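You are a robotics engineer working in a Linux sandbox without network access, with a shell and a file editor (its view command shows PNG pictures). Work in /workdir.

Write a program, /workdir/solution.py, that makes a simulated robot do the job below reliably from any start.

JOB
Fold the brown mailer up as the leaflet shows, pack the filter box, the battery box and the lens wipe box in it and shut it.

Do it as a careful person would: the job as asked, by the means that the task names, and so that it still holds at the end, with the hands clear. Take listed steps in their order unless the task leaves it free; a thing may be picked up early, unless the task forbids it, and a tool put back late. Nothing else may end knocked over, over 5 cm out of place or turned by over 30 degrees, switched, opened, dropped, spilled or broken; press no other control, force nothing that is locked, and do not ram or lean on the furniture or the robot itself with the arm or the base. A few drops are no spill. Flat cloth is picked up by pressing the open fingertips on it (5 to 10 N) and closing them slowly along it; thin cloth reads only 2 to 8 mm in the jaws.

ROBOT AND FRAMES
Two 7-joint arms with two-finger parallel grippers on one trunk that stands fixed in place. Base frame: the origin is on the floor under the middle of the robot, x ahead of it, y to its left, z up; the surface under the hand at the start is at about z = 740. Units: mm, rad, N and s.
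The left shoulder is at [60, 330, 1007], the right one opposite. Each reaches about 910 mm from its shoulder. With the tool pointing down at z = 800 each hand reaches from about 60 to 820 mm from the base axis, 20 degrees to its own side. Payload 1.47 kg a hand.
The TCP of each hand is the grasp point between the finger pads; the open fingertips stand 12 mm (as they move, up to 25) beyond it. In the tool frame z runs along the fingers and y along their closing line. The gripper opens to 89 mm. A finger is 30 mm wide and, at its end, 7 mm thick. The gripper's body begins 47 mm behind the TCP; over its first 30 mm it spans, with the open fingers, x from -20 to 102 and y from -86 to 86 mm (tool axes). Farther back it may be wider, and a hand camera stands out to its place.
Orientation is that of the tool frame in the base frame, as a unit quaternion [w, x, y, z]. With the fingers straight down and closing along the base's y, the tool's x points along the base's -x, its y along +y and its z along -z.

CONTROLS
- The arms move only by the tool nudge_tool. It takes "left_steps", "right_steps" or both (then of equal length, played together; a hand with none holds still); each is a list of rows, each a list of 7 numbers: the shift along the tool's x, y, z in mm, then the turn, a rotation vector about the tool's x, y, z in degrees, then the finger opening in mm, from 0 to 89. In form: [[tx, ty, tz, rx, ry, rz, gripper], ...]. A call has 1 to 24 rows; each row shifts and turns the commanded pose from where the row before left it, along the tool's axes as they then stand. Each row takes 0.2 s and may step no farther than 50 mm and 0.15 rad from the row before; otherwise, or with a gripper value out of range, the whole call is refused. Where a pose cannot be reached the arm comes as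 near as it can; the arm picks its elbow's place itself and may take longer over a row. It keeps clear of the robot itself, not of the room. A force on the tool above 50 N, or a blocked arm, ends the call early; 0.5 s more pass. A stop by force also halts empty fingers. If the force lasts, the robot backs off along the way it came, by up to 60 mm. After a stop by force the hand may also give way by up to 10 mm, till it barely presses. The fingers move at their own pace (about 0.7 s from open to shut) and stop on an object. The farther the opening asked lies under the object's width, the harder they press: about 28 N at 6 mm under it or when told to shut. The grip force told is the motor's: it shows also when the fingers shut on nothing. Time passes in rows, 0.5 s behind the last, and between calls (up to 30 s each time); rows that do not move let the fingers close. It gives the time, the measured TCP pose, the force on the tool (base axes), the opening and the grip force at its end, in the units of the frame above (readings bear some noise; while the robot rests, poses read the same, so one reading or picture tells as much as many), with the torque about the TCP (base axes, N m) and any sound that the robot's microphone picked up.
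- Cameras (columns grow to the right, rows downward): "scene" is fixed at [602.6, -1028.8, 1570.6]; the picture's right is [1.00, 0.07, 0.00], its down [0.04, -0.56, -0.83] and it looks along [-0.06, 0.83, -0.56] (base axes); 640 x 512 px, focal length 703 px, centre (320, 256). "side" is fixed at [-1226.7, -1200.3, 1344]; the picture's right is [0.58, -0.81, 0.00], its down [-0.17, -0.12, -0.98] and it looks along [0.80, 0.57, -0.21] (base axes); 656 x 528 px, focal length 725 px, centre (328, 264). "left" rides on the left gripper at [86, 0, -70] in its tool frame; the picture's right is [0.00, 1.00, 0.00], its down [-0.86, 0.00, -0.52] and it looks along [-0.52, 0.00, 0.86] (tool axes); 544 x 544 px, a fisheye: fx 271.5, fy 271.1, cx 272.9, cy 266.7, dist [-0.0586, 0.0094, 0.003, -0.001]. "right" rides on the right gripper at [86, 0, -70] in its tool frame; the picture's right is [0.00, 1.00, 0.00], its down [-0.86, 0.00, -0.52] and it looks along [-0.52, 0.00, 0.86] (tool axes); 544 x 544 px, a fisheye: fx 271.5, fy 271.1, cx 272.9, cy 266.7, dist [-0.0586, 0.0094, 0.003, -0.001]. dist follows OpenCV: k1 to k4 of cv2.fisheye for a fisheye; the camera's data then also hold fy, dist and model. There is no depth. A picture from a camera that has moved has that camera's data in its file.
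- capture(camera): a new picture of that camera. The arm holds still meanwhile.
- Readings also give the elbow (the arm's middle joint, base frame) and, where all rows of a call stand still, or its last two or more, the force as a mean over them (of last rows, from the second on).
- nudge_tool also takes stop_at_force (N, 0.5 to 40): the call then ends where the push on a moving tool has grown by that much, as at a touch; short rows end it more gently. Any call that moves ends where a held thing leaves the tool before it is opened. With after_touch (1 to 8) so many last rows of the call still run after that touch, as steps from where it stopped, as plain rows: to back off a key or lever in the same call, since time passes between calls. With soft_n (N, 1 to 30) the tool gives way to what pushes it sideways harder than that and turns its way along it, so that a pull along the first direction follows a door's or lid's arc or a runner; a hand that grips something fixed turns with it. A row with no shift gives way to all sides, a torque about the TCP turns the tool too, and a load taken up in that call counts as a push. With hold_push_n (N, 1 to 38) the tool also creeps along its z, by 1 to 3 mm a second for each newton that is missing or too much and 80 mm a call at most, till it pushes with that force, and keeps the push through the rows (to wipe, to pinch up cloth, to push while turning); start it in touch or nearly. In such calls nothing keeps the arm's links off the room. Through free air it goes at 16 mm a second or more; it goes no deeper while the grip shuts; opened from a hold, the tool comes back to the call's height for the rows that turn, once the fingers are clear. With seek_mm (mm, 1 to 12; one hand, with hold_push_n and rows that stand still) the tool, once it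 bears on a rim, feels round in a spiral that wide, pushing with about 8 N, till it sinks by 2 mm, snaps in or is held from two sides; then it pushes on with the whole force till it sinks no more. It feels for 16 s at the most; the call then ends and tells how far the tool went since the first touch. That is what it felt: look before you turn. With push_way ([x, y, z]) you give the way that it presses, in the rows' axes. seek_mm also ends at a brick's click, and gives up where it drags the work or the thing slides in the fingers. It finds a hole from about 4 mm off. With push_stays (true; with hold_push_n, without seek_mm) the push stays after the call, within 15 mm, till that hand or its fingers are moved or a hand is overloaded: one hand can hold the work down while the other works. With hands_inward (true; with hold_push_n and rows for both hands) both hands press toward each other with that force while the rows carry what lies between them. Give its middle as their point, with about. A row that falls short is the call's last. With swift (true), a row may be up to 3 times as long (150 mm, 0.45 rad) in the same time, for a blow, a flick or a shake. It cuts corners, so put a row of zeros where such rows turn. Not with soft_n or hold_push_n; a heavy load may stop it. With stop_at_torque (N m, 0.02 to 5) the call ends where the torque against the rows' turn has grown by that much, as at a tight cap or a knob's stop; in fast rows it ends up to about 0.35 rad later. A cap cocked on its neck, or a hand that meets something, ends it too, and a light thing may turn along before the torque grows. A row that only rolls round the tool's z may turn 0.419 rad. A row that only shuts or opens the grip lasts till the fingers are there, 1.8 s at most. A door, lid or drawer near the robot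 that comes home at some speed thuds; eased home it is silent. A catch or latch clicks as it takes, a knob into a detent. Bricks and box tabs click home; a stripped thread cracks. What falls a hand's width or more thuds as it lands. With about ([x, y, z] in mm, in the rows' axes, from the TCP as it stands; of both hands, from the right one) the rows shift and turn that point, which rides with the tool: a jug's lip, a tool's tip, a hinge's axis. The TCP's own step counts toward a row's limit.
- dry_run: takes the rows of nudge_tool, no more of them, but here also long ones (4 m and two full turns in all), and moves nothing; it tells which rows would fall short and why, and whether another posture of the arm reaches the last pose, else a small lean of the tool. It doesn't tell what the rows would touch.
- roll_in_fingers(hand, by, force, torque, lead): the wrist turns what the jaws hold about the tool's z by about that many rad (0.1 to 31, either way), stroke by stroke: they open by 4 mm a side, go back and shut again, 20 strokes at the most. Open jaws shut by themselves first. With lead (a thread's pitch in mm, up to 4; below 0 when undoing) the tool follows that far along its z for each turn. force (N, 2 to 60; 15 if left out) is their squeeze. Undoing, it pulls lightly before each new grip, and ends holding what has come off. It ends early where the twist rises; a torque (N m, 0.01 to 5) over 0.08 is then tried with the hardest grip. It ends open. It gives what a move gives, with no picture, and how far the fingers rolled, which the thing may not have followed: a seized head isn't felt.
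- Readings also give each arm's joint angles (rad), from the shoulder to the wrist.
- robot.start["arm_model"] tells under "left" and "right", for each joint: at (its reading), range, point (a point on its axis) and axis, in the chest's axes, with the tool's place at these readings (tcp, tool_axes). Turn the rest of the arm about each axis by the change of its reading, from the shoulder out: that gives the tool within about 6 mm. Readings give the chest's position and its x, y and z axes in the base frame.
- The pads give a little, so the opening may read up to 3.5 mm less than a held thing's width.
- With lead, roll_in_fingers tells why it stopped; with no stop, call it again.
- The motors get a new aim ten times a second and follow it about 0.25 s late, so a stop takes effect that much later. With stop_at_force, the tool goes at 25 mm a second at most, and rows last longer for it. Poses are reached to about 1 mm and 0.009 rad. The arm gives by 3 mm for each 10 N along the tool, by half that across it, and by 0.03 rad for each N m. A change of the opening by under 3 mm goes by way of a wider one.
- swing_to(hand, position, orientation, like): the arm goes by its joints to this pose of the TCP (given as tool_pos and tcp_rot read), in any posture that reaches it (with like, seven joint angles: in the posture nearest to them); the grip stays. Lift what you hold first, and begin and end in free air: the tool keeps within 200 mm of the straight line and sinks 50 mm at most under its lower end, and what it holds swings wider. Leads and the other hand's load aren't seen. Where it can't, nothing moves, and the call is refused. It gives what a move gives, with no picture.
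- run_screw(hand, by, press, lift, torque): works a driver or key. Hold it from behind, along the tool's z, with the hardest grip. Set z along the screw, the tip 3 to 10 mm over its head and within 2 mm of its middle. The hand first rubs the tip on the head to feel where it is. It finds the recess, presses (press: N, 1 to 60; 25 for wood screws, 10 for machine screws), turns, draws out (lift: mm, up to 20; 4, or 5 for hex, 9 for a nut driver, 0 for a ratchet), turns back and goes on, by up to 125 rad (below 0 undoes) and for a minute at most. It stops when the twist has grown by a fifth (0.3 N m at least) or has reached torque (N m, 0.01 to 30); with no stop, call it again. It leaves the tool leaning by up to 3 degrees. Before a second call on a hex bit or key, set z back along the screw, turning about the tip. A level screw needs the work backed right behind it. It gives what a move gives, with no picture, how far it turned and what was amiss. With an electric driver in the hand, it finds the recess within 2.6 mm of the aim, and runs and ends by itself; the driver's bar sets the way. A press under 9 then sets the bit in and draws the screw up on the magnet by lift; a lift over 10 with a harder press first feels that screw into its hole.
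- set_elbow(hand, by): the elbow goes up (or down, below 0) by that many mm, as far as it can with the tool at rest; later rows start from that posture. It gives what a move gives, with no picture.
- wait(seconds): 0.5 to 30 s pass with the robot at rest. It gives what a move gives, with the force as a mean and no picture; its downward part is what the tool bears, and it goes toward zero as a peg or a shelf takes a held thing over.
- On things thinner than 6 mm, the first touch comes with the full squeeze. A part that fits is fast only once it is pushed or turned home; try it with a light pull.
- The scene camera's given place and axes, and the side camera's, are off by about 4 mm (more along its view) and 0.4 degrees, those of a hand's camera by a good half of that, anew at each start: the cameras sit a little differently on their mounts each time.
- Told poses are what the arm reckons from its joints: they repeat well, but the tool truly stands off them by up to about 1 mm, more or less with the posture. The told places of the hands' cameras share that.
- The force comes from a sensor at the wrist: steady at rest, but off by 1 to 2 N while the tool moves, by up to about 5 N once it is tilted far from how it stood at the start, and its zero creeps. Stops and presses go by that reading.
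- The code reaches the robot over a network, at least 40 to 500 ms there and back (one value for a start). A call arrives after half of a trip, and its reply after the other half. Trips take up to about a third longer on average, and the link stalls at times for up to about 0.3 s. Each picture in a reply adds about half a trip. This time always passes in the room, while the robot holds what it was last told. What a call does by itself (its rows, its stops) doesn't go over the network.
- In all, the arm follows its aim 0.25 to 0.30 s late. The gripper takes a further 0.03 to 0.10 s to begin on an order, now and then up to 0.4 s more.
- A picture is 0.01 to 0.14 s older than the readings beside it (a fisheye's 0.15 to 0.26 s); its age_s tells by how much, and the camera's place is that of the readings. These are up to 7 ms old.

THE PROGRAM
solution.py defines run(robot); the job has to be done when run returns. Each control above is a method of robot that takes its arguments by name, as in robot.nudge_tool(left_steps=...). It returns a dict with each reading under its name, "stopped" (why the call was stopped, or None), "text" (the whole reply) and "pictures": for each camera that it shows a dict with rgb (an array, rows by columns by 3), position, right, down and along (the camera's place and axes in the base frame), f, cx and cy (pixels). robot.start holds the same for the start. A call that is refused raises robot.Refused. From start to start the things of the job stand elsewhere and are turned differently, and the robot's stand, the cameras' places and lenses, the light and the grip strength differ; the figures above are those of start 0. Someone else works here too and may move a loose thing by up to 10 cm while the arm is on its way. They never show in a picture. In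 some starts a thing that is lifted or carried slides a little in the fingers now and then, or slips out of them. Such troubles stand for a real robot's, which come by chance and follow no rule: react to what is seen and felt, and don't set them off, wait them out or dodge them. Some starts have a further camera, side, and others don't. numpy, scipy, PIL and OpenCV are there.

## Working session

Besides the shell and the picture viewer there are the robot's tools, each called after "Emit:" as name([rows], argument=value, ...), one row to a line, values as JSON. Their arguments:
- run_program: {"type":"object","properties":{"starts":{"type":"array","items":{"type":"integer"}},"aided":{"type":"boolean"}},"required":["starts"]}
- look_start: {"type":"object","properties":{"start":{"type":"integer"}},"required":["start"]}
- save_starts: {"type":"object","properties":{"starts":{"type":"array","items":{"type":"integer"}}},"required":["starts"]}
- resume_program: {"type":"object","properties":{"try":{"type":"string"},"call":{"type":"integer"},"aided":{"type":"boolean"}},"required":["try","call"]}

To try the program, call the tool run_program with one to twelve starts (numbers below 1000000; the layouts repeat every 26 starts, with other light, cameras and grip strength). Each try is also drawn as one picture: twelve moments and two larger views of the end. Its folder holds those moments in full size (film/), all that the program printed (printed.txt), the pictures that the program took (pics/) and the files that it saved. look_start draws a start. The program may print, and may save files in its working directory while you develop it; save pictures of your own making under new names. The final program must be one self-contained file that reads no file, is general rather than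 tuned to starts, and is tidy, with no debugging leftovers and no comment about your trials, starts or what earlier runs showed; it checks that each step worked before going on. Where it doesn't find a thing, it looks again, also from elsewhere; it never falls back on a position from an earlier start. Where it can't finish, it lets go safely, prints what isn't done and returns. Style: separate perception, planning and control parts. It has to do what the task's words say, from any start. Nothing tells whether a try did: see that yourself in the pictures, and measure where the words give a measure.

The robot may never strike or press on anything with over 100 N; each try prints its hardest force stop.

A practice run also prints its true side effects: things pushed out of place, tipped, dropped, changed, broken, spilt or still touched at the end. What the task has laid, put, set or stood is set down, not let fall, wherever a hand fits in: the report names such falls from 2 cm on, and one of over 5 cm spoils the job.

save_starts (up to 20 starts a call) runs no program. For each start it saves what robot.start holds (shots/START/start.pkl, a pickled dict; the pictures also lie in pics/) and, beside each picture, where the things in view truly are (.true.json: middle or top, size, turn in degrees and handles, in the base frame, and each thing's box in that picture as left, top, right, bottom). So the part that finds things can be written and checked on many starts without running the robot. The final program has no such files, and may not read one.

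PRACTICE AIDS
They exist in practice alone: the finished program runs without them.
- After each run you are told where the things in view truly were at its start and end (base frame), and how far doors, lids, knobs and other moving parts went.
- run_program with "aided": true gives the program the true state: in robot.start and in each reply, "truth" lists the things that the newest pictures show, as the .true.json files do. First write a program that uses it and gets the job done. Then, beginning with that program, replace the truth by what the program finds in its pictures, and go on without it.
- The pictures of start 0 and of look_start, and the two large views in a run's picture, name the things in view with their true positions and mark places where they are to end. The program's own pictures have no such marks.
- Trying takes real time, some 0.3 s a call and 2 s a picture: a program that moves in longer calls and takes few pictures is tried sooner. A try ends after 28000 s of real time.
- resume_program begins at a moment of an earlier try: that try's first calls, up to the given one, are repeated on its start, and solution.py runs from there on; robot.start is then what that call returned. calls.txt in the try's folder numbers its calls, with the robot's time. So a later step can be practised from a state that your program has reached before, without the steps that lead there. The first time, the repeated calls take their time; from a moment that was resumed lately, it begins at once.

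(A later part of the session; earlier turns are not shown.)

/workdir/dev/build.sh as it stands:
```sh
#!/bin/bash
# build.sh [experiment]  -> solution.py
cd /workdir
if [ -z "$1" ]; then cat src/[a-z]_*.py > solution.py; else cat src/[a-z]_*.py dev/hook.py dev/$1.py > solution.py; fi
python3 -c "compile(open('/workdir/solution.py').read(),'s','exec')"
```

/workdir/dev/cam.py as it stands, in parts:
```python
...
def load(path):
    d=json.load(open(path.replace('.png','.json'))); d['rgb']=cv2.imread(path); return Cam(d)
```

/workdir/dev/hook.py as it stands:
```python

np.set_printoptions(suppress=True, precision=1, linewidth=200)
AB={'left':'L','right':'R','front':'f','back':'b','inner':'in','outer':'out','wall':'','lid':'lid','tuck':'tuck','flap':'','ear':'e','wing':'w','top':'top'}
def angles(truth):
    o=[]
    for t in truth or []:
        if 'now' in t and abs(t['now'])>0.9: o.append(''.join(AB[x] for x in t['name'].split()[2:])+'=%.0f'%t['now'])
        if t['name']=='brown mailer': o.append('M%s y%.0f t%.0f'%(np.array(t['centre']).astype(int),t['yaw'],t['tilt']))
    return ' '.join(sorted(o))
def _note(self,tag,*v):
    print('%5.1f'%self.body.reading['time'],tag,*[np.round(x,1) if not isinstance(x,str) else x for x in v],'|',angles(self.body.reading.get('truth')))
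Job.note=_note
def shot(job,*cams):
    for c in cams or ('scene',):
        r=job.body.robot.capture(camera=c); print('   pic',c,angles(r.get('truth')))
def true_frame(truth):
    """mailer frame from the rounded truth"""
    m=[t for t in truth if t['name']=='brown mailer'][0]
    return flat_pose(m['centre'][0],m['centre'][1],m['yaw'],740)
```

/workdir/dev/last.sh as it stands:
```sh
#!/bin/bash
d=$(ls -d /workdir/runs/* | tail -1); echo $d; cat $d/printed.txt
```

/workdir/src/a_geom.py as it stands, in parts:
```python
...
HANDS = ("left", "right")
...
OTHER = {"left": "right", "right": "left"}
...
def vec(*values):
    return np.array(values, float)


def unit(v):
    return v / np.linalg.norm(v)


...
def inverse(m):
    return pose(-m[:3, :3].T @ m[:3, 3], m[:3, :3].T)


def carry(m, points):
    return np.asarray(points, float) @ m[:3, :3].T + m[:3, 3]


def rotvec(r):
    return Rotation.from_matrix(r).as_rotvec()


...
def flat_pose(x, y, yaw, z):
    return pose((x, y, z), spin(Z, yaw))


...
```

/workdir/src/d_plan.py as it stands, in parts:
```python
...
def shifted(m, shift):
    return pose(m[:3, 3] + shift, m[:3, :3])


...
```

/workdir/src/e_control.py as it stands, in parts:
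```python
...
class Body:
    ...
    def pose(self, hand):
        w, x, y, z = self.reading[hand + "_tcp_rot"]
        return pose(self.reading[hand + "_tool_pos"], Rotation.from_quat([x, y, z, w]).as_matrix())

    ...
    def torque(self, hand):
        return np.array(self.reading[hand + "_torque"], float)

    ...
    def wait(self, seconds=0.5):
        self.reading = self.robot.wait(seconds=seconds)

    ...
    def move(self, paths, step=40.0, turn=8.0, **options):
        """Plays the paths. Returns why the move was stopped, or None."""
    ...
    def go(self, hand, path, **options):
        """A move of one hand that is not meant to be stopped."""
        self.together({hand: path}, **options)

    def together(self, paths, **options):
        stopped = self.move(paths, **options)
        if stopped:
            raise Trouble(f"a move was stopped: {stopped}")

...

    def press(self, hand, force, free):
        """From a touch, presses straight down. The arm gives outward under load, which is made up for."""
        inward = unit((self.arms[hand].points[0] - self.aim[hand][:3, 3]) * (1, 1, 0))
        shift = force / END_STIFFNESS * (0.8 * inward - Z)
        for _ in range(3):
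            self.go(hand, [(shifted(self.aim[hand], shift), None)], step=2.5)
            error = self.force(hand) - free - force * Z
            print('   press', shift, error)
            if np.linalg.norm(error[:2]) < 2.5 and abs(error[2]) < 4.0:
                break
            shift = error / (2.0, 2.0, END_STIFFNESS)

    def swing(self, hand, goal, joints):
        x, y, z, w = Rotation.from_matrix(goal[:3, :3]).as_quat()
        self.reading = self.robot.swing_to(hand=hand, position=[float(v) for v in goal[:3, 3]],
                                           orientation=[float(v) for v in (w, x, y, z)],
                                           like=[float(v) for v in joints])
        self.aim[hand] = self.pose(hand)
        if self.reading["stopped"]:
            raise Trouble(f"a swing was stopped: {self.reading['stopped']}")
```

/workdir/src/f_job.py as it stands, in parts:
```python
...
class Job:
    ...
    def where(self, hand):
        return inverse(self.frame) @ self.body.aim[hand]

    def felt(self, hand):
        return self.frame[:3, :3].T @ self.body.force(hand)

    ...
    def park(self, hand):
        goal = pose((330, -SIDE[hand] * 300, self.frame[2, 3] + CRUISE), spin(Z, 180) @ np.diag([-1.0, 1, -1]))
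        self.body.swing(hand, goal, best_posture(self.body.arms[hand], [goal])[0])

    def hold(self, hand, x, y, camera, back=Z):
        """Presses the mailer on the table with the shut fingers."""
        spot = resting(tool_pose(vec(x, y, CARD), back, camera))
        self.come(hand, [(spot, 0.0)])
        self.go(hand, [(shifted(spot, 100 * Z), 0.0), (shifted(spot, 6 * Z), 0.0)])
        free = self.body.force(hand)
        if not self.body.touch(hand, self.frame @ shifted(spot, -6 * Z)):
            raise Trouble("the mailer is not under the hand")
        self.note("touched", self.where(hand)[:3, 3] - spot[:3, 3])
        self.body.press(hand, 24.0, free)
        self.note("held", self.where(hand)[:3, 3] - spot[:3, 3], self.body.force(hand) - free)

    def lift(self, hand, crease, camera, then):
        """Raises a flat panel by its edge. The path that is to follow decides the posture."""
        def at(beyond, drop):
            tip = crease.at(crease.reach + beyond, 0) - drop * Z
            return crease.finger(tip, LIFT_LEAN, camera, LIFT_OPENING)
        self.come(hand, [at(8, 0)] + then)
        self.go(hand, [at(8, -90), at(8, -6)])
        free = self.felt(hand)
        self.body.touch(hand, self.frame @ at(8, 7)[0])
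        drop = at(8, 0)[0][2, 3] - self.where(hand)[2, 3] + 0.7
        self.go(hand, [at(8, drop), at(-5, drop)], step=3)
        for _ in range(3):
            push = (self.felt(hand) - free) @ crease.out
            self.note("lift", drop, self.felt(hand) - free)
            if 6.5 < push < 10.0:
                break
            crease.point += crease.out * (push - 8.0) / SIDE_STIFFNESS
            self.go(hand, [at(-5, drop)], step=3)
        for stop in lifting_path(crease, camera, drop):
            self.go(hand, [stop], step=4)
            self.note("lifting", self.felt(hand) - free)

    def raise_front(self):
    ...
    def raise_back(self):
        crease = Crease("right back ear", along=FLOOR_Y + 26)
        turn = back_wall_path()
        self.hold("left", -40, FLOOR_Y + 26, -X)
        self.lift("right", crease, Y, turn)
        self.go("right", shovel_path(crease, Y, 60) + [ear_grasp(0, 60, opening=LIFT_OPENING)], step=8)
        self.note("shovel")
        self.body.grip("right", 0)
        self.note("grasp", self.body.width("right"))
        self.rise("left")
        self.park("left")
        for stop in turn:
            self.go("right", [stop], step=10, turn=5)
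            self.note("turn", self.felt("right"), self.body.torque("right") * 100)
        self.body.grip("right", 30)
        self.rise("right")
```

```bash
cd /workdir; dev/last.sh | head -50
```

```text
/workdir/runs/015_start8
 13.7 touched [ 0.2  0.4 -0.6] | M[519  -3 741] y-88 t0
   press [-4.8  3.3 -7.3] [  2.5  -2.2 -16. ]
   press [ 1.2 -1.1 -4.8] [-4.   2.5 -6.8]
   press [-2.   1.2 -2.1] [-0.6  0.7 -5.1]
 17.3 held [ -3.5  -5.  -14.8] [-0.6  0.7 18.9] | M[519  -2 741] y-88 t0
 26.6 lift 0.8 [-0.2 -4.4  3.4] | M[522  -2 741] y-88 t0
 27.4 lift 0.8 [ 0.8 -4.9  3.8] | M[524  -2 741] y-88 t0
 28.1 lift 0.8 [ 0.2 -4.6  4.1] | M[526  -2 741] y-88 t0
 29.9 lifting [ 0.8 -2.8 -1.4] | M[530  -2 742] y-87 t0 f=2
 31.1 lifting [-0.1  0.3 -0.2] | M[530  -2 741] y-87 t0
 32.5 lifting [ 0.1 -0.3  0.1] | M[530  -2 741] y-87 t0
 33.9 lifting [ 0.2  0.1 -0.3] | M[530  -2 741] y-87 t0
 35.3 lifting [ 0.1 -0.5 -0.2] | M[530  -2 741] y-87 t0
 36.6 lifting [-0.1 -0.3 -0.2] | M[530  -2 741] y-87 t0
 38.2 lifting [ 0.5 -0.  -0.2] | M[530  -2 741] y-87 t0
 39.8 lifting [ 0.2 -0.2 -0.2] | M[530  -2 741] y-87 t0
 41.0 bend [0.4 0.3 0. ] | M[530  -2 741] y-87 t0
 42.4 bend [ 0.3  0.3 -0.4] | M[530  -2 741] y-87 t0
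 43.5 bend [ 0.2 -0.1 -0.3] | M[530  -2 741] y-87 t0
 44.7 bend [ 0.1  0.4 -0.4] | M[530  -2 741] y-87 t0
 46.0 bend [ 0.1  0.3 -0.2] | M[530  -2 741] y-87 t0
 46.8 bend [ 0.4  0.2 -0.5] | M[530  -2 741] y-87 t0
 47.8 bend [ 0.3  0.3 -0.6] | M[530  -2 741] y-87 t0
 48.8 bend [ 0.1 -0.2 -0.6] | M[530  -2 741] y-87 t0
 49.8 bend [-0.3  0.4 -0.1] | M[530  -2 741] y-87 t0
 50.7 bend [ 0.2  0.3 -0.5] | M[530  -2 741] y-87 t0
 51.9 bend [ 0.4 -0.  -0.3] | M[530  -2 741] y-87 t0
 53.1 bend [ 0.4  0.3 -0.2] | M[530  -2 741] y-87 t0
 57.8 front | M[530  -2 741] y-87 t0
 66.4 touched [-0.2  1.1 -0.3] | M[531  -2 742] y-87 t0
   press [-5.1  2.7 -7.3] [  3.7  -1.3 -15.6]
   press [ 1.9 -0.6 -4.7] [-5.3  2.8 -5.5]
   press [-2.6  1.4 -1.7] [-2.3  0.6 -5.5]
 70.0 held [ -3.9  -4.7 -13.9] [-2.3  0.6 18.5] | M[530  -1 741] y-87 t0
 78.9 lift 0.8 [ 3.3 -0.8  2.6] | M[530  10 742] y-87 t0
 79.9 lift 0.8 [ 3.1 -0.6  2.2] | M[529  14 741] y-87 t0
 80.8 lift 0.8 [ 3.1 -0.3  2.1] | M[529  17 741] y-87 t0
 83.6 lifting [ 0.3 -0.3 -0.2] | M[529  23 741] y-88 t0
 84.8 lifting [ 0.4 -0.2  0.1] | M[529  23 741] y-88 t0
 86.2 lifting [ 0.4  0.2 -0.3] | M[529  23 741] y-88 t0
 87.6 lifting [ 0.6  0.1 -0.2] | M[529  23 741] y-88 t0
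 89.0 lifting [ 0.3  0.4 -0.7] | M[529  23 741] y-88 t0
 90.2 lifting [ 0.2 -0.1 -0.5] | M[529  23 741] y-88 t0
 91.5 lifting [ 0.   0.  -0.4] | M[529  23 741] y-88 t0
 93.1 lifting [ 0.6 -0.1 -0.3] | M[529  23 741] y-88 t0
 97.7 shovel | M[529  23 741] y-88 t0
 98.6 grasp 0.0 | M[529  23 741] y-88 t0
105.4 turn [-1.1  0.8 -0.4] [-11.  11.  13.] | M[529  23 741] y-88 t0
106.6 turn [-0.6  1.1 -0.8] [-3. 16. 11.] | M[529  23 741] y-88 t0
```

```bash
cd /workdir; head -20 runs/015_start8/calls.txt | cut -c1-260; cat > dev/x2.py <<'E'
def run(robot):
    job=Job(robot); job.frame=flat_pose(519.3,-2.6,-87.8,740); b=job.body
    def st(tag):
        P=inverse(job.frame)@b.pose('left'); print(tag,b.reading['time'],'aim',job.where('left')[:3,3],'is',P[:3,3],'rot',np.degrees(rotvec(P[:3,:3]@job.where('left')[:3,:3].T)),'F',job.felt('left'),angles(b.reading.get('truth')))
    job.park('right')
    job.hold('left',-40,20,-X); st('held')
    b.wait(1); st('wait'); b.wait(3); st('wait')
    b.go('right',[(shifted(b.aim['right'],10*Z),None)]); st('other')
    b.go('right',[(shifted(b.aim['right'],10*Z),None)]); st('other')
    b.wait(3); st('wait')
    b.go('left',[(b.aim['left'],None)]); st('zero row')
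    b.go('left',[(shifted(b.aim['left'],-1*Z),None)]); st('1 down')
    b.together({'left':[(b.aim['left'],None)],'right':[(shifted(b.aim['right'],10*Z),None)]}); st('both')
    b.move({'left':[(b.aim['left'],None)]*5},hold_push_n=24,push_stays=True); st('hp'); print(b.reading['text'][:600])
    b.go('right',[(shifted(b.aim['right'],10*Z),None)]); st('other')
    b.wait(3); st('wait')
E
dev/build.sh x2
```

```text
1 3.7 s swing_to
2 9.9 s swing_to
3 12.1 s nudge_tool
4 13.7 s nudge_tool
5 15.1 s nudge_tool
6 16.3 s nudge_tool
7 17.3 s nudge_tool
8 20.6 s swing_to
9 23.0 s nudge_tool
10 24.8 s nudge_tool
11 26.6 s nudge_tool
12 27.4 s nudge_tool
13 28.1 s nudge_tool
14 28.9 s nudge_tool
15 29.9 s nudge_tool
16 31.1 s nudge_tool
17 32.5 s nudge_tool
18 33.9 s nudge_tool
19 35.3 s nudge_tool
20 36.6 s nudge_tool
```

Emit:
run_program(starts=[8], aided=true)

```text
start 8: the program ran to its end; ended at 36 s after 18 calls; force stops 0; side effects: spares box is still touched; picture: runs/016_start8/film.png
truly, at the start (base frame, mm): brown mailer middle [519.0, -3.0, 741.0], turned -88.0 degrees; filter box middle [422.0, 283.0, 748.0], turned 164.0 degrees; brown mailer inside top [523.0, -2.0, 743.0], turned -88.0 degrees; battery box middle [412.0, -294.0, 751.0], turned -157.0 degrees; lens wipe box middle [686.0, -254.0, 749.0], turned 56.0 degrees; brown mailer right inner wall middle [526.0, -202.0, 741.0], turned to 0.0 degrees (shut 90.0, open 0.0); brown mailer right wall top middle [525.0, -167.0, 741.0], turned to 0.0 degrees (shut 90.0, open 0.0); brown mailer right front ear middle [432.0, -128.0, 741.0], turned to -0.0 degrees (shut 90.0, open 0.0); brown mailer right outer wall middle [524.0, -133.0, 741.0], turned to 0.0 degrees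 (shut 90.0, open 0.0); brown mailer right back ear middle [615.0, -122.0, 741.0], turned to 0.0 degrees (shut 90.0, open 0.0); brown mailer left front ear middle [423.0, 116.0, 741.0], turned to -0.0 degrees (shut 90.0, open 0.0); brown mailer front wall middle [426.0, -6.0, 741.0], turned to 0.0 degrees (shut 90.0, open 0.0); brown mailer left outer wall middle [515.0, 127.0, 741.0], turned to 0.0 degrees (shut 90.0, open 0.0); brown mailer left wall top middle [513.0, 162.0, 741.0], turned to 0.0 degrees (shut 90.0, open 0.0); brown mailer left inner wall middle [512.0, 196.0, 741.0], turned to 0.0 degrees (shut 90.0, open 0.0); brown mailer right lid wing middle [708.0, -106.0, 741.0], turned to 0.0 degrees (shut 90.0, open 0.0)
truly, at the end (base frame, mm): brown mailer middle [519.0, -2.0, 741.0], turned -88.0 degrees; filter box middle [422.0, 283.0, 748.0], turned 164.0 degrees; brown mailer inside top [523.0, -2.0, 743.0], turned -88.0 degrees; battery box middle [412.0, -294.0, 751.0], turned -157.0 degrees; lens wipe box middle [686.0, -254.0, 749.0], turned 56.0 degrees; brown mailer back wall middle [612.0, 1.0, 741.0], turned to 0.0 degrees (shut 90.0, open 0.0); brown mailer left outer wall middle [514.0, 128.0, 741.0], turned to 0.0 degrees (shut 90.0, open 0.0); brown mailer left back ear middle [606.0, 123.0, 741.0], turned to 0.0 degrees (shut 90.0, open 0.0); brown mailer front wall middle [426.0, -6.0, 742.0], turned to 0.0 degrees (shut 90.0, open 0.0); brown mailer left wall top middle [513.0, 162.0, 742.0], turned to -0.0 degrees (shut 90.0, open 0.0); brown mailer left front ear middle [423.0, 117.0, 742.0], turned to 0.0 degrees (shut 90.0, open 0.0); brown mailer left inner wall middle [512.0, 197.0, 742.0], turned to -0.0 degrees (shut 90.0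, open 0.0); brown mailer lid middle [703.0, 4.0, 742.0], turned to -0.0 degrees (shut 90.0, open 0.0); brown mailer right outer wall middle [523.0, -132.0, 741.0], turned to 0.0 degrees (shut 90.0, open 0.0); brown mailer right back ear middle [615.0, -121.0, 742.0], turned to 0.0 degrees (shut 90.0, open 0.0); brown mailer left lid wing middle [700.0, 115.0, 742.0], turned to 0.0 degrees (shut 90.0, open 0.0)
truly, parts that move: brown mailer right inner wall turns from 90 (shut) to 0 (open) degrees: 0 at the start, 0 to 0 on the way, 0 at the end; brown mailer right wall top turns from 90 (shut) to 0 (open) degrees: 0 at the start, 0 to 0 on the way, 0 at the end; brown mailer right front ear turns from 90 (shut) to 0 (open) degrees: -0 at the start, -0 to -0 on the way, -0 at the end; brown mailer right outer wall turns from 90 (shut) to 0 (open) degrees: 0 at the start, 0 to 0 on the way, 0 at the end; brown mailer right back ear turns from 90 (shut) to 0 (open) degrees: 0 at the start, 0 to 0 on the way, 0 at the end; brown mailer left front ear turns from 90 (shut) to 0 (open) degrees: -0 at the start, -0 to -0 on the way, 0 at the end; brown mailer front wall turns from 90 (shut) to 0 (open) degrees: 0 at the start, 0 to 0 on the way, 0 at the end; brown mailer left outer wall turns from 90 (shut) to 0 (open) degrees: 0 at the start, 0 to 0 on the way, 0 at the end
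 13.8 touched [ 1.  -0.1 -0.3] | M[519  -3 741] y-88 t0
   press [-5.   3.  -7.3] [  2.2  -1.3 -15.6]
   press [ 1.1 -0.7 -4.7] [-4.4  2.7 -4.6]
   press [-2.2  1.4 -1.4] [-0.5  1.1 -5.2]
 17.2 held [ -2.9  -6.  -13.7] [-0.5  1.1 18.8] | M[519  -2 741] y-88 t0
held 17.2 aim [-42.9  14.   13.6] is [-39.6  18.5  26.4] rot [ 0.9 -0.3  0. ] F [-0.9 -0.5 19.1] M[519  -2 741] y-88 t0
wait 18.7 aim [-42.9  14.   13.6] is [-39.6  18.5  26.4] rot [ 0.9 -0.3  0. ] F [-0.9 -0.4 19.1] M[519  -2 741] y-88 t0
wait 22.3 aim [-42.9  14.   13.6] is [-39.6  18.5  26.4] rot [ 0.9 -0.3  0. ] F [-0.9 -0.3 19.2] M[519  -2 741] y-88 t0
other 23.1 aim [-42.9  14.   13.6] is [-39.6  18.5  26.4] rot [ 0.9 -0.3  0. ] F [-0.8 -0.4 18.9] M[519  -2 741] y-88 t0
other 23.9 aim [-42.9  14.   13.6] is [-39.6  18.5  26.4] rot [ 0.9 -0.3  0. ] F [-0.8 -0.2 18.9] M[519  -2 741] y-88 t0
wait 27.4 aim [-42.9  14.   13.6] is [-39.6  18.5  26.4] rot [ 0.9 -0.3  0. ] F [-0.8 -0.6 19.1] M[519  -2 741] y-88 t0
zero row 28.2 aim [-42.9  14.   13.6] is [-39.6  18.5  26.4] rot [ 0.9 -0.3  0. ] F [-0.8 -0.6 19.1] M[519  -2 741] y-88 t0
1 down 29.0 aim [-42.9  14.   12.6] is [-39.6  18.5  26.4] rot [ 0.9 -0.3  0. ] F [-1.2 -1.3 20.9] M[519  -2 741] y-88 t0
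both 29.8 aim [-42.9  14.   12.6] is [-39.6  18.5  26.4] rot [ 0.9 -0.3  0. ] F [-1.1 -1.  20.6] M[519  -2 741] y-88 t0
hp 31.4 aim [-39.6  18.5  26.3] is [-39.6  18.5  26.3] rot [0. 0. 0.] F [-2.1 -1.8 22.9] M[519  -2 741] y-88 t0
time: 31.4
left_tool_pos: [536.3, 37.7, 766.3]
left_tcp_rot: [0.008, 0.694, 0.72, 0.003]
left_force: [-1.9, 2.0, 22.9]
left_mean force: [-2.14, 2.11, 23.56]
left_still pressing with: 24
left_torque: [0.12, 0.08, 0.0]
left_width: 0.0
left_finger_force: 21.9
left_joint angles: [0.311, 0.583, 0.258, 1.881, -0.227, 0.689, 2.311]
left_elbow: [250.0, 255.1, 1224.0]
right_tool_pos: [329.5, -299.4, 1100.4]
right_tcp_rot: [0.0, 1.0, -0.001, 0.001]
right_force: [0.3, 0.5, 0.1]
right_mean force: [0.0, 0.34, 0.02]
right_torque: [-0.06, 0.03, 0.0]
right_width: 88.8
right_finger_force: 0.0
right_joint angle
other 32.1 aim [-39.6  18.5  26.3] is [-39.6  18.5  26.3] rot [0. 0. 0.] F [-2.1 -2.  22.9] M[519  -2 741] y-88 t0
wait 35.7 aim [-39.6  18.5  26.3] is [-39.6  18.5  26.3] rot [0. 0. 0.] F [-1.9 -1.9 22.9] M[519  -2 741] y-88 t0
```

```bash
cd /workdir; python3 - <<'E'
s=open('src/e_control.py').read()
a=s.index('    def press'); b=s.index('    def swing')
s=s[:a]+'''    def press(self, hand, force):
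        """From a touch, presses straight down and keeps it up. The arm would give outward under the load."""
        inward = unit((self.arms[hand].points[0] - self.aim[hand][:3, 3]) * (1, 1, 0))
        self.go(hand, [(shifted(self.aim[hand], force * (0.27 * inward - 0.5 * Z)), None)], step=3)
        self.go(hand, [(self.aim[hand], None)] * 4, hold_push_n=force, push_stays=True,
                push_way=[float(v) for v in -self.aim[hand][2, :3]])

'''+s[b:]
open('src/e_control.py','w').write(s)
s=open('src/f_job.py').read()
s=s.replace("self.body.press(hand, 24.0, free)","self.body.press(hand, 24.0)")
s=s.replace('''self.note("lift", drop, self.felt(hand) - free)''','''self.note("lift", drop, self.felt(hand) - free, self.felt(OTHER[hand]))''')
s=s.replace('''            self.note("turn", self.felt("right"), self.body.torque("right") * 100)
''','''            self.note("turn", self.felt("right"))
''')
open('src/f_job.py','w').write(s)
E
dev/build.sh x1
```

```text
(no output)
```

Emit:
run_program(starts=[8], aided=true)

```text
start 8: the program ran to its end; ended at 121 s after 73 calls; force stops 0; side effects: none; picture: runs/017_start8/film.png
truly, at the start (base frame, mm): brown mailer middle [519.0, -3.0, 741.0], turned -88.0 degrees; filter box middle [422.0, 283.0, 748.0], turned 164.0 degrees; brown mailer inside top [523.0, -2.0, 743.0], turned -88.0 degrees; battery box middle [412.0, -294.0, 751.0], turned -157.0 degrees; lens wipe box middle [686.0, -254.0, 749.0], turned 56.0 degrees; brown mailer right inner wall middle [526.0, -202.0, 741.0], turned to 0.0 degrees (shut 90.0, open 0.0); brown mailer right wall top middle [525.0, -167.0, 741.0], turned to 0.0 degrees (shut 90.0, open 0.0); brown mailer right front ear middle [432.0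, -128.0, 741.0], turned to -0.0 degrees (shut 90.0, open 0.0); brown mailer right outer wall middle [524.0, -133.0, 741.0], turned to 0.0 degrees (shut 90.0, open 0.0); brown mailer right back ear middle [615.0, -122.0, 741.0], turned to 0.0 degrees (shut 90.0, open 0.0); brown mailer left front ear middle [423.0, 116.0, 741.0], turned to -0.0 degrees (shut 90.0, open 0.0); brown mailer front wall middle [426.0, -6.0, 741.0], turned to 0.0 degrees (shut 90.0, open 0.0); brown mailer left outer wall middle [515.0, 127.0, 741.0], turned to 0.0 degrees (shut 90.0, open 0.0); brown mailer left wall top middle [513.0, 162.0, 741.0], turned to 0.0 degrees (shut 90.0, open 0.0); brown mailer left inner wall middle [512.0, 196.0, 741.0], turned to 0.0 degrees (shut 90.0, open 0.0); brown mailer right lid wing middle [708.0, -106.0, 741.0], turned to 0.0 degrees (shut 90.0, open 0.0)
truly, at the end (base frame, mm): brown mailer middle [521.0, -3.0, 741.0], turned -88.0 degrees; filter box middle [422.0, 283.0, 748.0], turned 164.0 degrees; brown mailer inside top [525.0, -3.0, 743.0], turned -88.0 degrees; battery box middle [412.0, -294.0, 751.0], turned -157.0 degrees; lens wipe box middle [686.0, -254.0, 749.0], turned 56.0 degrees; brown mailer right front ear middle [433.0, -128.0, 742.0], turned to 0.4 degrees (shut 90.0, open 0.0); brown mailer left front ear middle [426.0, 117.0, 742.0], turned to 0.1 degrees (shut 90.0, open 0.0); brown mailer left inner wall middle [515.0, 196.0, 742.0], turned to -0.0 degrees (shut 90.0, open 0.0); brown mailer right inner wall middle [527.0, -202.0, 742.0], turned to -0.0 degrees (shut 90.0, open 0.0); brown mailer left wall top middle [516.0, 162.0, 742.0], turned to -0.0 degrees (shut 90.0, open 0.0); brown mailer right wall top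 middle [526.0, -168.0, 742.0], turned to 0.0 degrees (shut 90.0, open 0.0); brown mailer left outer wall middle [517.0, 127.0, 742.0], turned to 0.0 degrees (shut 90.0, open 0.0); brown mailer right outer wall middle [525.0, -133.0, 742.0], turned to 0.5 degrees (shut 90.0, open 0.0); brown mailer left lid wing middle [643.0, 111.0, 848.0], turned to 0.1 degrees (shut 90.0, open 0.0); brown mailer right lid wing middle [649.0, -110.0, 848.0], turned to 0.1 degrees (shut 90.0, open 0.0); brown mailer right back ear middle [596.0, -123.0, 770.0], turned to 12.5 degrees (shut 90.0, open 0.0)
truly, parts that move: brown mailer right inner wall turns from 90 (shut) to 0 (open) degrees: 0 at the start, 0 to 0 on the way, -0 at the end; brown mailer right wall top turns from 90 (shut) to 0 (open) degrees: 0 at the start, 0 to 0 on the way, 0 at the end; brown mailer right front ear turns from 90 (shut) to 0 (open) degrees: -0 at the start, -0 to 0.4 on the way, 0.4 at the end; brown mailer right outer wall turns from 90 (shut) to 0 (open) degrees: 0 at the start, 0 to 0.5 on the way, 0.5 at the end; brown mailer right back ear turns from 90 (shut) to 0 (open) degrees: 0 at the start, 0 to 69.7 on the way, 12.5 at the end; brown mailer left front ear turns from 90 (shut) to 0 (open) degrees: -0 at the start, -0 to 0.1 on the way, 0.1 at the end; brown mailer front wall turns from 90 (shut) to 0 (open) degrees: 0 at the start, 0 to 10.1 on the way, 0.5 at the end; brown mailer left outer wall turns from 90 (shut) to 0 (open) degrees: 0 at the start, 0 to 0.1 on the way, 0 at the end
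2 0.3 0.3] | M[520  -3 741] y-88 t0
 39.1 bend [ 0.3  0.9 -0.9] | M[520  -3 741] y-88 t0
 40.5 bend [ 0.1  0.5 -0.2] | M[520  -3 741] y-88 t0
 41.5 bend [ 0.1  0.5 -0.3] | M[520  -3 741] y-88 t0
 42.7 bend [-0.2  0.5  0. ] | M[520  -3 741] y-88 t0
 43.9 bend [-0.1  0.1 -0.5] | M[520  -3 741] y-88 t0
 44.7 bend [-0.1  0.5 -0.2] | M[520  -3 741] y-88 t0
 45.7 bend [ 0.3  0.6 -0.3] | M[520  -3 741] y-88 t0
 46.6 bend [ 0.1  0.4 -0.8] | M[520  -3 741] y-88 t0
 47.6 bend [-0.4  0.3 -0.3] | M[520  -3 741] y-88 t0
 48.6 bend [ 0.1  0.2 -0.3] | M[520  -3 741] y-88 t0
 49.8 bend [-0.2  0.5 -0.3] | M[520  -3 741] y-88 t0
 51.0 bend [ 0.   0.7 -0.5] | M[520  -3 741] y-88 t0
 55.7 front | M[520  -2 742] y-88 t0
 64.0 touched [ 0.5 -1.  -0.1] | M[520  -2 742] y-88 t0
 67.0 held [ 0.4 -1.2 -0.6] [-4.9  1.9 24.3] | M[520  -2 742] y-88 t0
 75.1 lift 0.5 [ 4.3 -2.1  2.4] [-0.7 -3.1 23.8] | M[520  -2 742] y-88 t0
 75.9 lift 0.5 [ 7.3 -1.9  3.9] [-0.7 -3.2 23.8] | M[520  -2 742] y-88 t0
 76.9 lifting [ 6.4 -0.4 -0.1] | M[520  -2 742] y-88 t0 Rbe=2
 78.1 lifting [ 7.3 -1.5  0.2] | M[520  -2 742] y-88 t0 Rbe=11
 79.5 lifting [ 7.5 -1.8  2.2] | M[520  -2 742] y-88 t0 Rbe=25
 80.8 lifting [ 7.  -2.3  3.9] | M[520  -2 742] y-88 t0 Rbe=41
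 82.2 lifting [ 6.3 -4.1  7.4] | M[520  -2 742] y-88 t0 Rbe=56
 83.4 lifting [ 4.  -3.6  7.5] | M[520  -2 742] y-88 t0 Rbe=70
 84.8 lifting [ 3.8 -1.2  4.2] | M[520  -2 742] y-88 t0 Rbe=53
 86.4 lifting [ 0.3  0.5 -0.2] | M[520  -2 742] y-88 t0 Rbe=33
 90.6 shovel | M[520  -2 742] y-88 t0 Rbe=37
 91.8 grasp 3.3 | M[520  -2 742] y-88 t0 Rbe=59
 98.5 turn [-1.5  0.6  0.6] | M[520  -4 742] y-88 t0 Rbe=53 b=9
 99.9 turn [-1.   1.3  0.6] | M[519  -4 742] y-88 t0 Rbe=46 b=18
101.0 turn [-0.6  1.2  0.2] | M[519  -4 742] y-88 t0 Rbe=40 b=28
102.4 turn [-0.4  1.7 -0.5] | M[518  -4 742] y-87 t0 Rbe=30 b=44
103.8 turn [ 0.1  0.6 -0.4] | M[517  -5 742] y-87 t0 Rbe=20 b=59
105.2 turn [-1.2  1.9  0.3] | M[517  -5 742] y-86 t0 Rbe=11 b=74
106.7 turn [-0.7  1.5 -0.2] | M[517  -5 742] y-86 t0 Rbe=1 b=89
107.9 turn [-0.1  2.1 -1.2] | M[517  -5 742] y-86 t0 Rbe=1 b=104
109.2 turn [ 0.2  2.1 -1.2] | M[517  -4 742] y-87 t0 b=119
110.4 turn [ 0.4  2.3 -1.3] | M[519  -4 742] y-87 t0 b=130
112.0 turn [-0.3  1.3 -2.3] | M[517  -5 742] y-86 t0 Rbe=1 b=110
113.4 turn [-0.4  1.2 -1. ] | M[516  -7 742] y-85 t0 Rbe=2 b=90
115.2 turn [ 0.1  1.7 -1.6] | M[521  -3 742] y-88 t0 Rbe=11 b=67
118.9 back | M[521  -3 741] y-88 t0 Rbe=12 b=59
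   pic scene M[521  -3 741] y-88 t0 Rbe=12
```

```bash
cd /workdir; dev/last.sh | head -30
```

```text
/workdir/runs/017_start8
 13.9 touched [ 0.3  1.8 -0.6] | M[519  -3 741] y-88 t0
 16.8 held [-0.3  0.7 -1.9] [-2.4  1.7 24.9] | M[519  -3 741] y-88 t0
 26.3 lift 0.6 [ 0.5 -5.4  5.2] [-2.3 -2.4 24.5] | M[519  -3 741] y-88 t0
 27.1 lift 0.6 [ 0.9 -9.5  5.9] [-2.2 -2.4 24.4] | M[519  -3 741] y-88 t0
 28.0 lifting [-0.3 -7.4 -0.1] | M[520  -3 741] y-88 t0 f=2
 29.2 lifting [-0.1 -6.5 -1.6] | M[520  -3 741] y-88 t0 f=10
 30.6 lifting [-0.2  0.8  0.3] | M[520  -3 741] y-88 t0
 32.0 lifting [ 0.2  0.1 -0.2] | M[520  -3 741] y-88 t0
 33.4 lifting [0.1 0.3 0.2] | M[520  -3 741] y-88 t0
 34.8 lifting [-0.6  0.5  0.2] | M[520  -3 741] y-88 t0
 36.4 lifting [0.  0.2 0. ] | M[520  -3 741] y-88 t0
 38.0 lifting [0.2 0.3 0.3] | M[520  -3 741] y-88 t0
 39.1 bend [ 0.3  0.9 -0.9] | M[520  -3 741] y-88 t0
 40.5 bend [ 0.1  0.5 -0.2] | M[520  -3 741] y-88 t0
 41.5 bend [ 0.1  0.5 -0.3] | M[520  -3 741] y-88 t0
 42.7 bend [-0.2  0.5  0. ] | M[520  -3 741] y-88 t0
 43.9 bend [-0.1  0.1 -0.5] | M[520  -3 741] y-88 t0
 44.7 bend [-0.1  0.5 -0.2] | M[520  -3 741] y-88 t0
 45.7 bend [ 0.3  0.6 -0.3] | M[520  -3 741] y-88 t0
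 46.6 bend [ 0.1  0.4 -0.8] | M[520  -3 741] y-88 t0
 47.6 bend [-0.4  0.3 -0.3] | M[520  -3 741] y-88 t0
 48.6 bend [ 0.1  0.2 -0.3] | M[520  -3 741] y-88 t0
 49.8 bend [-0.2  0.5 -0.3] | M[520  -3 741] y-88 t0
 51.0 bend [ 0.   0.7 -0.5] | M[520  -3 741] y-88 t0
 55.7 front | M[520  -2 742] y-88 t0
 64.0 touched [ 0.5 -1.  -0.1] | M[520  -2 742] y-88 t0
 67.0 held [ 0.4 -1.2 -0.6] [-4.9  1.9 24.3] | M[520  -2 742] y-88 t0
 75.1 lift 0.5 [ 4.3 -2.1  2.4] [-0.7 -3.1 23.8] | M[520  -2 742] y-88 t0
 75.9 lift 0.5 [ 7.3 -1.9  3.9] [-0.7 -3.2 23.8] | M[520  -2 742] y-88 t0
```

```bash
cd /workdir; python3 - <<'E'
s=open('src/f_job.py').read()
s=s.replace("self.body.press(hand, 24.0)","self.body.press(hand, 32.0)")
s=s.replace("if 6.5 < push < 10.0:","if 11 < push < 15.0:").replace("(push - 8.0)","(push - 13.0)")
open('src/f_job.py','w').write(s)
E
cat > dev/x1.py <<'E'
def run(robot):
    job=Job(robot); job.frame=flat_pose(519.3,-2.6,-87.8,740)
    try:
        job.park('right')
        job.raise_front(); job.note('front')
    except Trouble as e: print('TROUBLE',e); shot(job)
E
dev/build.sh x1
```

```text
(no output)
```

Emit:
run_program(starts=[8], aided=true)

```text
start 8: the program ran to its end; ended at 29 s after 13 calls; force stops 1, the hardest at 50 N; side effects: spares box is still touched; picture: runs/018_start8/film.png
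truly, at the start (base frame, mm): brown mailer middle [519.0, -3.0, 741.0], turned -88.0 degrees; filter box middle [422.0, 283.0, 748.0], turned 164.0 degrees; brown mailer inside top [523.0, -2.0, 743.0], turned -88.0 degrees; battery box middle [412.0, -294.0, 751.0], turned -157.0 degrees; lens wipe box middle [686.0, -254.0, 749.0], turned 56.0 degrees; brown mailer right inner wall middle [526.0, -202.0, 741.0], turned to 0.0 degrees (shut 90.0, open 0.0); brown mailer right wall top middle [525.0, -167.0, 741.0], turned to 0.0 degrees (shut 90.0, open 0.0); brown mailer right front ear middle [432.0, -128.0, 741.0], turned to -0.0 degrees (shut 90.0, open 0.0); brown mailer right outer wall middle [524.0, -133.0, 741.0], turned to 0.0 degrees (shut 90.0, open 0.0); brown mailer right back ear middle [615.0, -122.0, 741.0], turned to 0.0 degrees (shut 90.0, open 0.0); brown mailer left front ear middle [423.0, 116.0, 741.0], turned to -0.0 degrees (shut 90.0, open 0.0); brown mailer front wall middle [426.0, -6.0, 741.0], turned to 0.0 degrees (shut 90.0, open 0.0); brown mailer left outer wall middle [515.0, 127.0, 741.0], turned to 0.0 degrees (shut 90.0, open 0.0); brown mailer left wall top middle [513.0, 162.0, 741.0], turned to 0.0 degrees (shut 90.0, open 0.0); brown mailer left inner wall middle [512.0, 196.0, 741.0], turned to 0.0 degrees (shut 90.0, open 0.0); brown mailer right lid wing middle [708.0, -106.0, 741.0], turned to 0.0 degrees (shut 90.0, open 0.0)
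truly, at the end (base frame, mm): brown mailer middle [522.0, -2.0, 741.0], turned -87.0 degrees; filter box middle [422.0, 283.0, 748.0], turned 164.0 degrees; brown mailer inside top [526.0, -2.0, 743.0], turned -87.0 degrees; battery box middle [412.0, -294.0, 751.0], turned -157.0 degrees; lens wipe box middle [686.0, -254.0, 749.0], turned 56.0 degrees; brown mailer front wall middle [429.0, -7.0, 741.0], turned to -0.0 degrees (shut 90.0, open 0.0); brown mailer back wall middle [615.0, 2.0, 741.0], turned to 0.0 degrees (shut 90.0, open 0.0); brown mailer right front ear middle [436.0, -129.0, 742.0], turned to 0.0 degrees (shut 90.0, open 0.0); brown mailer right outer wall middle [528.0, -132.0, 742.0], turned to 0.1 degrees (shut 90.0, open 0.0); brown mailer right back ear middle [619.0, -120.0, 742.0], turned to 0.1 degrees (shut 90.0, open 0.0); brown mailer left outer wall middle [516.0, 127.0, 742.0], turned to 0.3 degrees (shut 90.0, open 0.0); brown mailer left back ear middle [608.0, 124.0, 742.0], turned to 0.0 degrees (shut 90.0, open 0.0); brown mailer lid middle [706.0, 6.0, 742.0], turned to -0.0 degrees (shut 90.0, open 0.0); brown mailer left front ear middle [424.0, 116.0, 742.0], turned to 0.0 degrees (shut 90.0, open 0.0); brown mailer right wall top middle [529.0, -167.0, 742.0], turned to -0.0 degrees (shut 90.0, open 0.0); brown mailer left wall top middle [514.0, 162.0, 742.0], turned to -0.0 degrees (shut 90.0, open 0.0)
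truly, parts that move: brown mailer right inner wall turns from 90 (shut) to 0 (open) degrees: 0 at the start, 0 to 0 on the way, 0 at the end; brown mailer right wall top turns from 90 (shut) to 0 (open) degrees: 0 at the start, 0 to 0 on the way, -0 at the end; brown mailer right front ear turns from 90 (shut) to 0 (open) degrees: -0 at the start, -0 to -0 on the way, 0 at the end; brown mailer right outer wall turns from 90 (shut) to 0 (open) degrees: 0 at the start, 0 to 0.1 on the way, 0.1 at the end; brown mailer right back ear turns from 90 (shut) to 0 (open) degrees: 0 at the start, 0 to 0.1 on the way, 0.1 at the end; brown mailer left front ear turns from 90 (shut) to 0 (open) degrees: -0 at the start, -0 to -0 on the way, 0 at the end; brown mailer front wall turns from 90 (shut) to 0 (open) degrees: 0 at the start, 0 to 0 on the way, -0 at the end; brown mailer left outer wall turns from 90 (shut) to 0 (open) degrees: 0 at the start, 0 to 0.3 on the way, 0.3 at the end
 13.8 touched [-0.3  1.3 -0.7] | M[519  -3 741] y-88 t0
 17.2 held [-1.   0.3 -1.9] [-2.6  0.7 32.3] | M[519  -3 741] y-88 t0
 26.5 lift 0.6 [ 1.4 -7.8  5.7] [-2.  -2.5 31.4] | M[519  -3 741] y-88 t0
 27.5 lift 0.6 [  1.3 -14.    7.1] [-1.8 -2.3 31.1] | M[519  -3 741] y-88 t0
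TROUBLE a move was stopped: stopped in row 2 (left hand): the force on the tool passed its limit at 50 N (the readings are from after the stop); the commanded pose is now the measured one
   pic scene M[522  -2 741] y-87 t0
```

```bash
cd /workdir; cat runs/018_start8/calls.txt; cat > dev/x2.py <<'E'
def run(robot):
    job=Job(robot); job.frame=flat_pose(519.3,-2.6,-87.8,740); b=job.body
    def st(tag):
        print(tag,b.reading['time'],*[(carry(inverse(job.frame),b.pose(h)[:3,3]),job.felt(h)) for h in HANDS],angles(b.reading.get('truth')))
    st('start')
    b.opening['right']=40
    for i in range(8):
        r=b.move({'right':[(shifted(b.aim['right'],1.0*Z),None)]}); st('up')
        if r: print(b.reading['text'][:1500]); break
E
dev/build.sh x2
```

```text
1 3.7 s swing_to
2 9.8 s swing_to
3 12.0 s nudge_tool
4 13.8 s nudge_tool
5 15.8 s nudge_tool
6 17.2 s nudge_tool
7 20.6 s swing_to
8 23.1 s nudge_tool
9 24.7 s nudge_tool
10 26.5 s nudge_tool
11 27.5 s nudge_tool
12 28.5 s nudge_tool
13 28.6 s capture
```

Emit:
resume_program(try="018_start8", call=11, aided=true)

```text
start 8: the program ran to its end; ended at 34 s after 8 calls; force stops 0; side effects: spares box is still touched; spares box front is still touched; picture: runs/019_start8/film.png
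truly, at the start (base frame, mm): brown mailer middle [519.0, -3.0, 741.0], turned -88.0 degrees; filter box middle [422.0, 283.0, 748.0], turned 164.0 degrees; brown mailer inside top [523.0, -2.0, 743.0], turned -88.0 degrees; battery box middle [412.0, -294.0, 751.0], turned -157.0 degrees; lens wipe box middle [686.0, -254.0, 749.0], turned 56.0 degrees; brown mailer right inner wall middle [526.0, -202.0, 741.0], turned to 0.0 degrees (shut 90.0, open 0.0); brown mailer right wall top middle [525.0, -167.0, 741.0], turned to 0.0 degrees (shut 90.0, open 0.0); brown mailer right front ear middle [432.0, -128.0, 741.0], turned to -0.0 degrees (shut 90.0, open 0.0); brown mailer right outer wall middle [524.0, -133.0, 741.0], turned to 0.0 degrees (shut 90.0, open 0.0); brown mailer right back ear middle [615.0, -122.0, 741.0], turned to 0.0 degrees (shut 90.0, open 0.0); brown mailer left front ear middle [423.0, 116.0, 741.0], turned to -0.0 degrees (shut 90.0, open 0.0); brown mailer front wall middle [426.0, -6.0, 741.0], turned to 0.0 degrees (shut 90.0, open 0.0); brown mailer left outer wall middle [515.0, 127.0, 741.0], turned to 0.0 degrees (shut 90.0, open 0.0); brown mailer left wall top middle [513.0, 162.0, 741.0], turned to 0.0 degrees (shut 90.0, open 0.0); brown mailer left inner wall middle [512.0, 196.0, 741.0], turned to 0.0 degrees (shut 90.0, open 0.0); brown mailer right lid wing middle [708.0, -106.0, 741.0], turned to 0.0 degrees (shut 90.0, open 0.0)
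truly, at the end (base frame, mm): brown mailer middle [520.0, -3.0, 741.0], turned -88.0 degrees; filter box middle [422.0, 283.0, 748.0], turned 164.0 degrees; brown mailer inside top [524.0, -3.0, 743.0], turned -88.0 degrees; battery box middle [412.0, -294.0, 751.0], turned -157.0 degrees; lens wipe box middle [686.0, -254.0, 749.0], turned 56.0 degrees; brown mailer front wall middle [427.0, -6.0, 744.0], turned to 4.4 degrees (shut 90.0, open 0.0); brown mailer back wall middle [613.0, 1.0, 741.0], turned to 0.0 degrees (shut 90.0, open 0.0); brown mailer right front ear middle [433.0, -129.0, 744.0], turned to 0.0 degrees (shut 90.0, open 0.0); brown mailer right back ear middle [616.0, -121.0, 742.0], turned to 0.0 degrees (shut 90.0, open 0.0); brown mailer right outer wall middle [525.0, -133.0, 741.0], turned to 0.0 degrees (shut 90.0, open 0.0); brown mailer left back ear middle [607.0, 123.0, 741.0], turned to 0.0 degrees (shut 90.0, open 0.0); brown mailer left outer wall middle [515.0, 127.0, 741.0], turned to 0.0 degrees (shut 90.0, open 0.0); brown mailer lid middle [704.0, 5.0, 741.0], turned to -0.0 degrees (shut 90.0, open 0.0); brown mailer left front ear middle [424.0, 116.0, 744.0], turned to 0.0 degrees (shut 90.0, open 0.0); brown mailer right wall top middle [527.0, -167.0, 742.0], turned to -0.0 degrees (shut 90.0, open 0.0); brown mailer left wall top middle [514.0, 162.0, 742.0], turned to -0.0 degrees (shut 90.0, open 0.0)
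truly, parts that move: brown mailer right inner wall turns from 90 (shut) to 0 (open) degrees: 0 at the start, 0 to 0 on the way, 0 at the end; brown mailer right wall top turns from 90 (shut) to 0 (open) degrees: 0 at the start, 0 to 0 on the way, -0 at the end; brown mailer right front ear turns from 90 (shut) to 0 (open) degrees: -0 at the start, -0 to -0 on the way, 0 at the end; brown mailer right outer wall turns from 90 (shut) to 0 (open) degrees: 0 at the start, 0 to 0 on the way, 0 at the end; brown mailer right back ear turns from 90 (shut) to 0 (open) degrees: 0 at the start, 0 to 0 on the way, 0 at the end; brown mailer left front ear turns from 90 (shut) to 0 (open) degrees: -0 at the start, -0 to -0 on the way, 0 at the end; brown mailer front wall turns from 90 (shut) to 0 (open) degrees: 0 at the start, 0 to 4.4 on the way, 4.4 at the end; brown mailer left outer wall turns from 90 (shut) to 0 (open) degrees: 0 at the start, 0 to 0 on the way, 0 at the end
start 27.5 (array([ 5.4, 35.9, 29.2]), array([-1.8, -2.3, 31.1])) (array([  29.9, -105.1,   27.3]), array([  1. , -13.4,   7.3])) M[519  -3 741] y-88 t0
up 28.3 (array([ 5.4, 35.9, 29.2]), array([-1.8, -2.3, 31.1])) (array([  29.9, -105. ,   27.3]), array([  1.9, -13.4,   6.3])) M[519  -3 741] y-88 t0
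up 29.1 (array([ 5.4, 36. , 29.2]), array([-1.8, -2.2, 31.2])) (array([  29.9, -105.3,   27.3]), array([  0.8, -11.4,   3.3])) M[519  -3 741] y-88 t0
up 29.9 (array([ 5.4, 36.1, 29.2]), array([-1.9, -2.1, 31.3])) (array([  30. , -105.2,   27.4]), array([  1.2, -12.2,   1.4])) M[519  -3 741] y-88 t0
up 30.7 (array([ 5.4, 36.3, 29.2]), array([-1.7, -1.7, 31.3])) (array([  30.2, -105.3,   28. ]), array([ -0.1, -10.1,   0. ])) M[520  -3 741] y-88 t0
up 31.5 (array([ 5.4, 36.4, 29.2]), array([-1.7, -1.6, 31.1])) (array([  30.3, -104.8,   28.7]), array([ 0.2, -9.5,  0.1])) M[520  -3 741] y-88 t0 f=1
up 32.2 (array([ 5.4, 36.4, 29.1]), array([-1.7, -1.5, 31.1])) (array([  30.3, -104.8,   30.3]), array([ 0. , -9.3, -0.7])) M[520  -3 741] y-88 t0 f=2
up 33.0 (array([ 5.4, 36.5, 29.1]), array([-1.6, -1.5, 30.8])) (array([  30.3, -104.7,   30.7]), array([-0.3, -9.6, -0.8])) M[520  -3 741] y-88 t0 f=3
up 33.8 (array([ 5.4, 36.5, 29.1]), array([-1.7, -1.3, 30.6])) (array([  30.5, -104.5,   32.4]), array([-0.2, -9.2, -0.7])) M[520  -3 741] y-88 t0 f=4
```

```bash
cd /workdir; cat > dev/x2.py <<'E'
def run(robot):
    job=Job(robot); job.frame=flat_pose(519.3,-2.6,-87.8,740); b=job.body
    def st(tag):
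        print(tag,b.reading['time'],*[np.r_[carry(inverse(job.frame),b.pose(h)[:3,3]),job.felt(h)] for h in HANDS],angles(b.reading.get('truth')))
    st('start')
    b.opening['right']=40
    r=b.move({'right':[(shifted(b.aim['right'],job.frame[:3,:3]@vec(0,.2,5)),None)]},step=4); st('up')
    if r: print(b.reading['text'][:1500]); return
    r=b.move({'right':[(shifted(b.aim['right'],job.frame[:3,:3]@vec(0,2,10)),None)]},step=4); st('up')
    if r: print(b.reading['text'][:1500]); return
    r=b.move({'right':[(shifted(b.aim['right'],job.frame[:3,:3]@vec(0,5,14)),None)]},step=4); st('up')
    if r: print(b.reading['text'][:1500]); return
E
dev/build.sh x2
```

```text
(no output)
```

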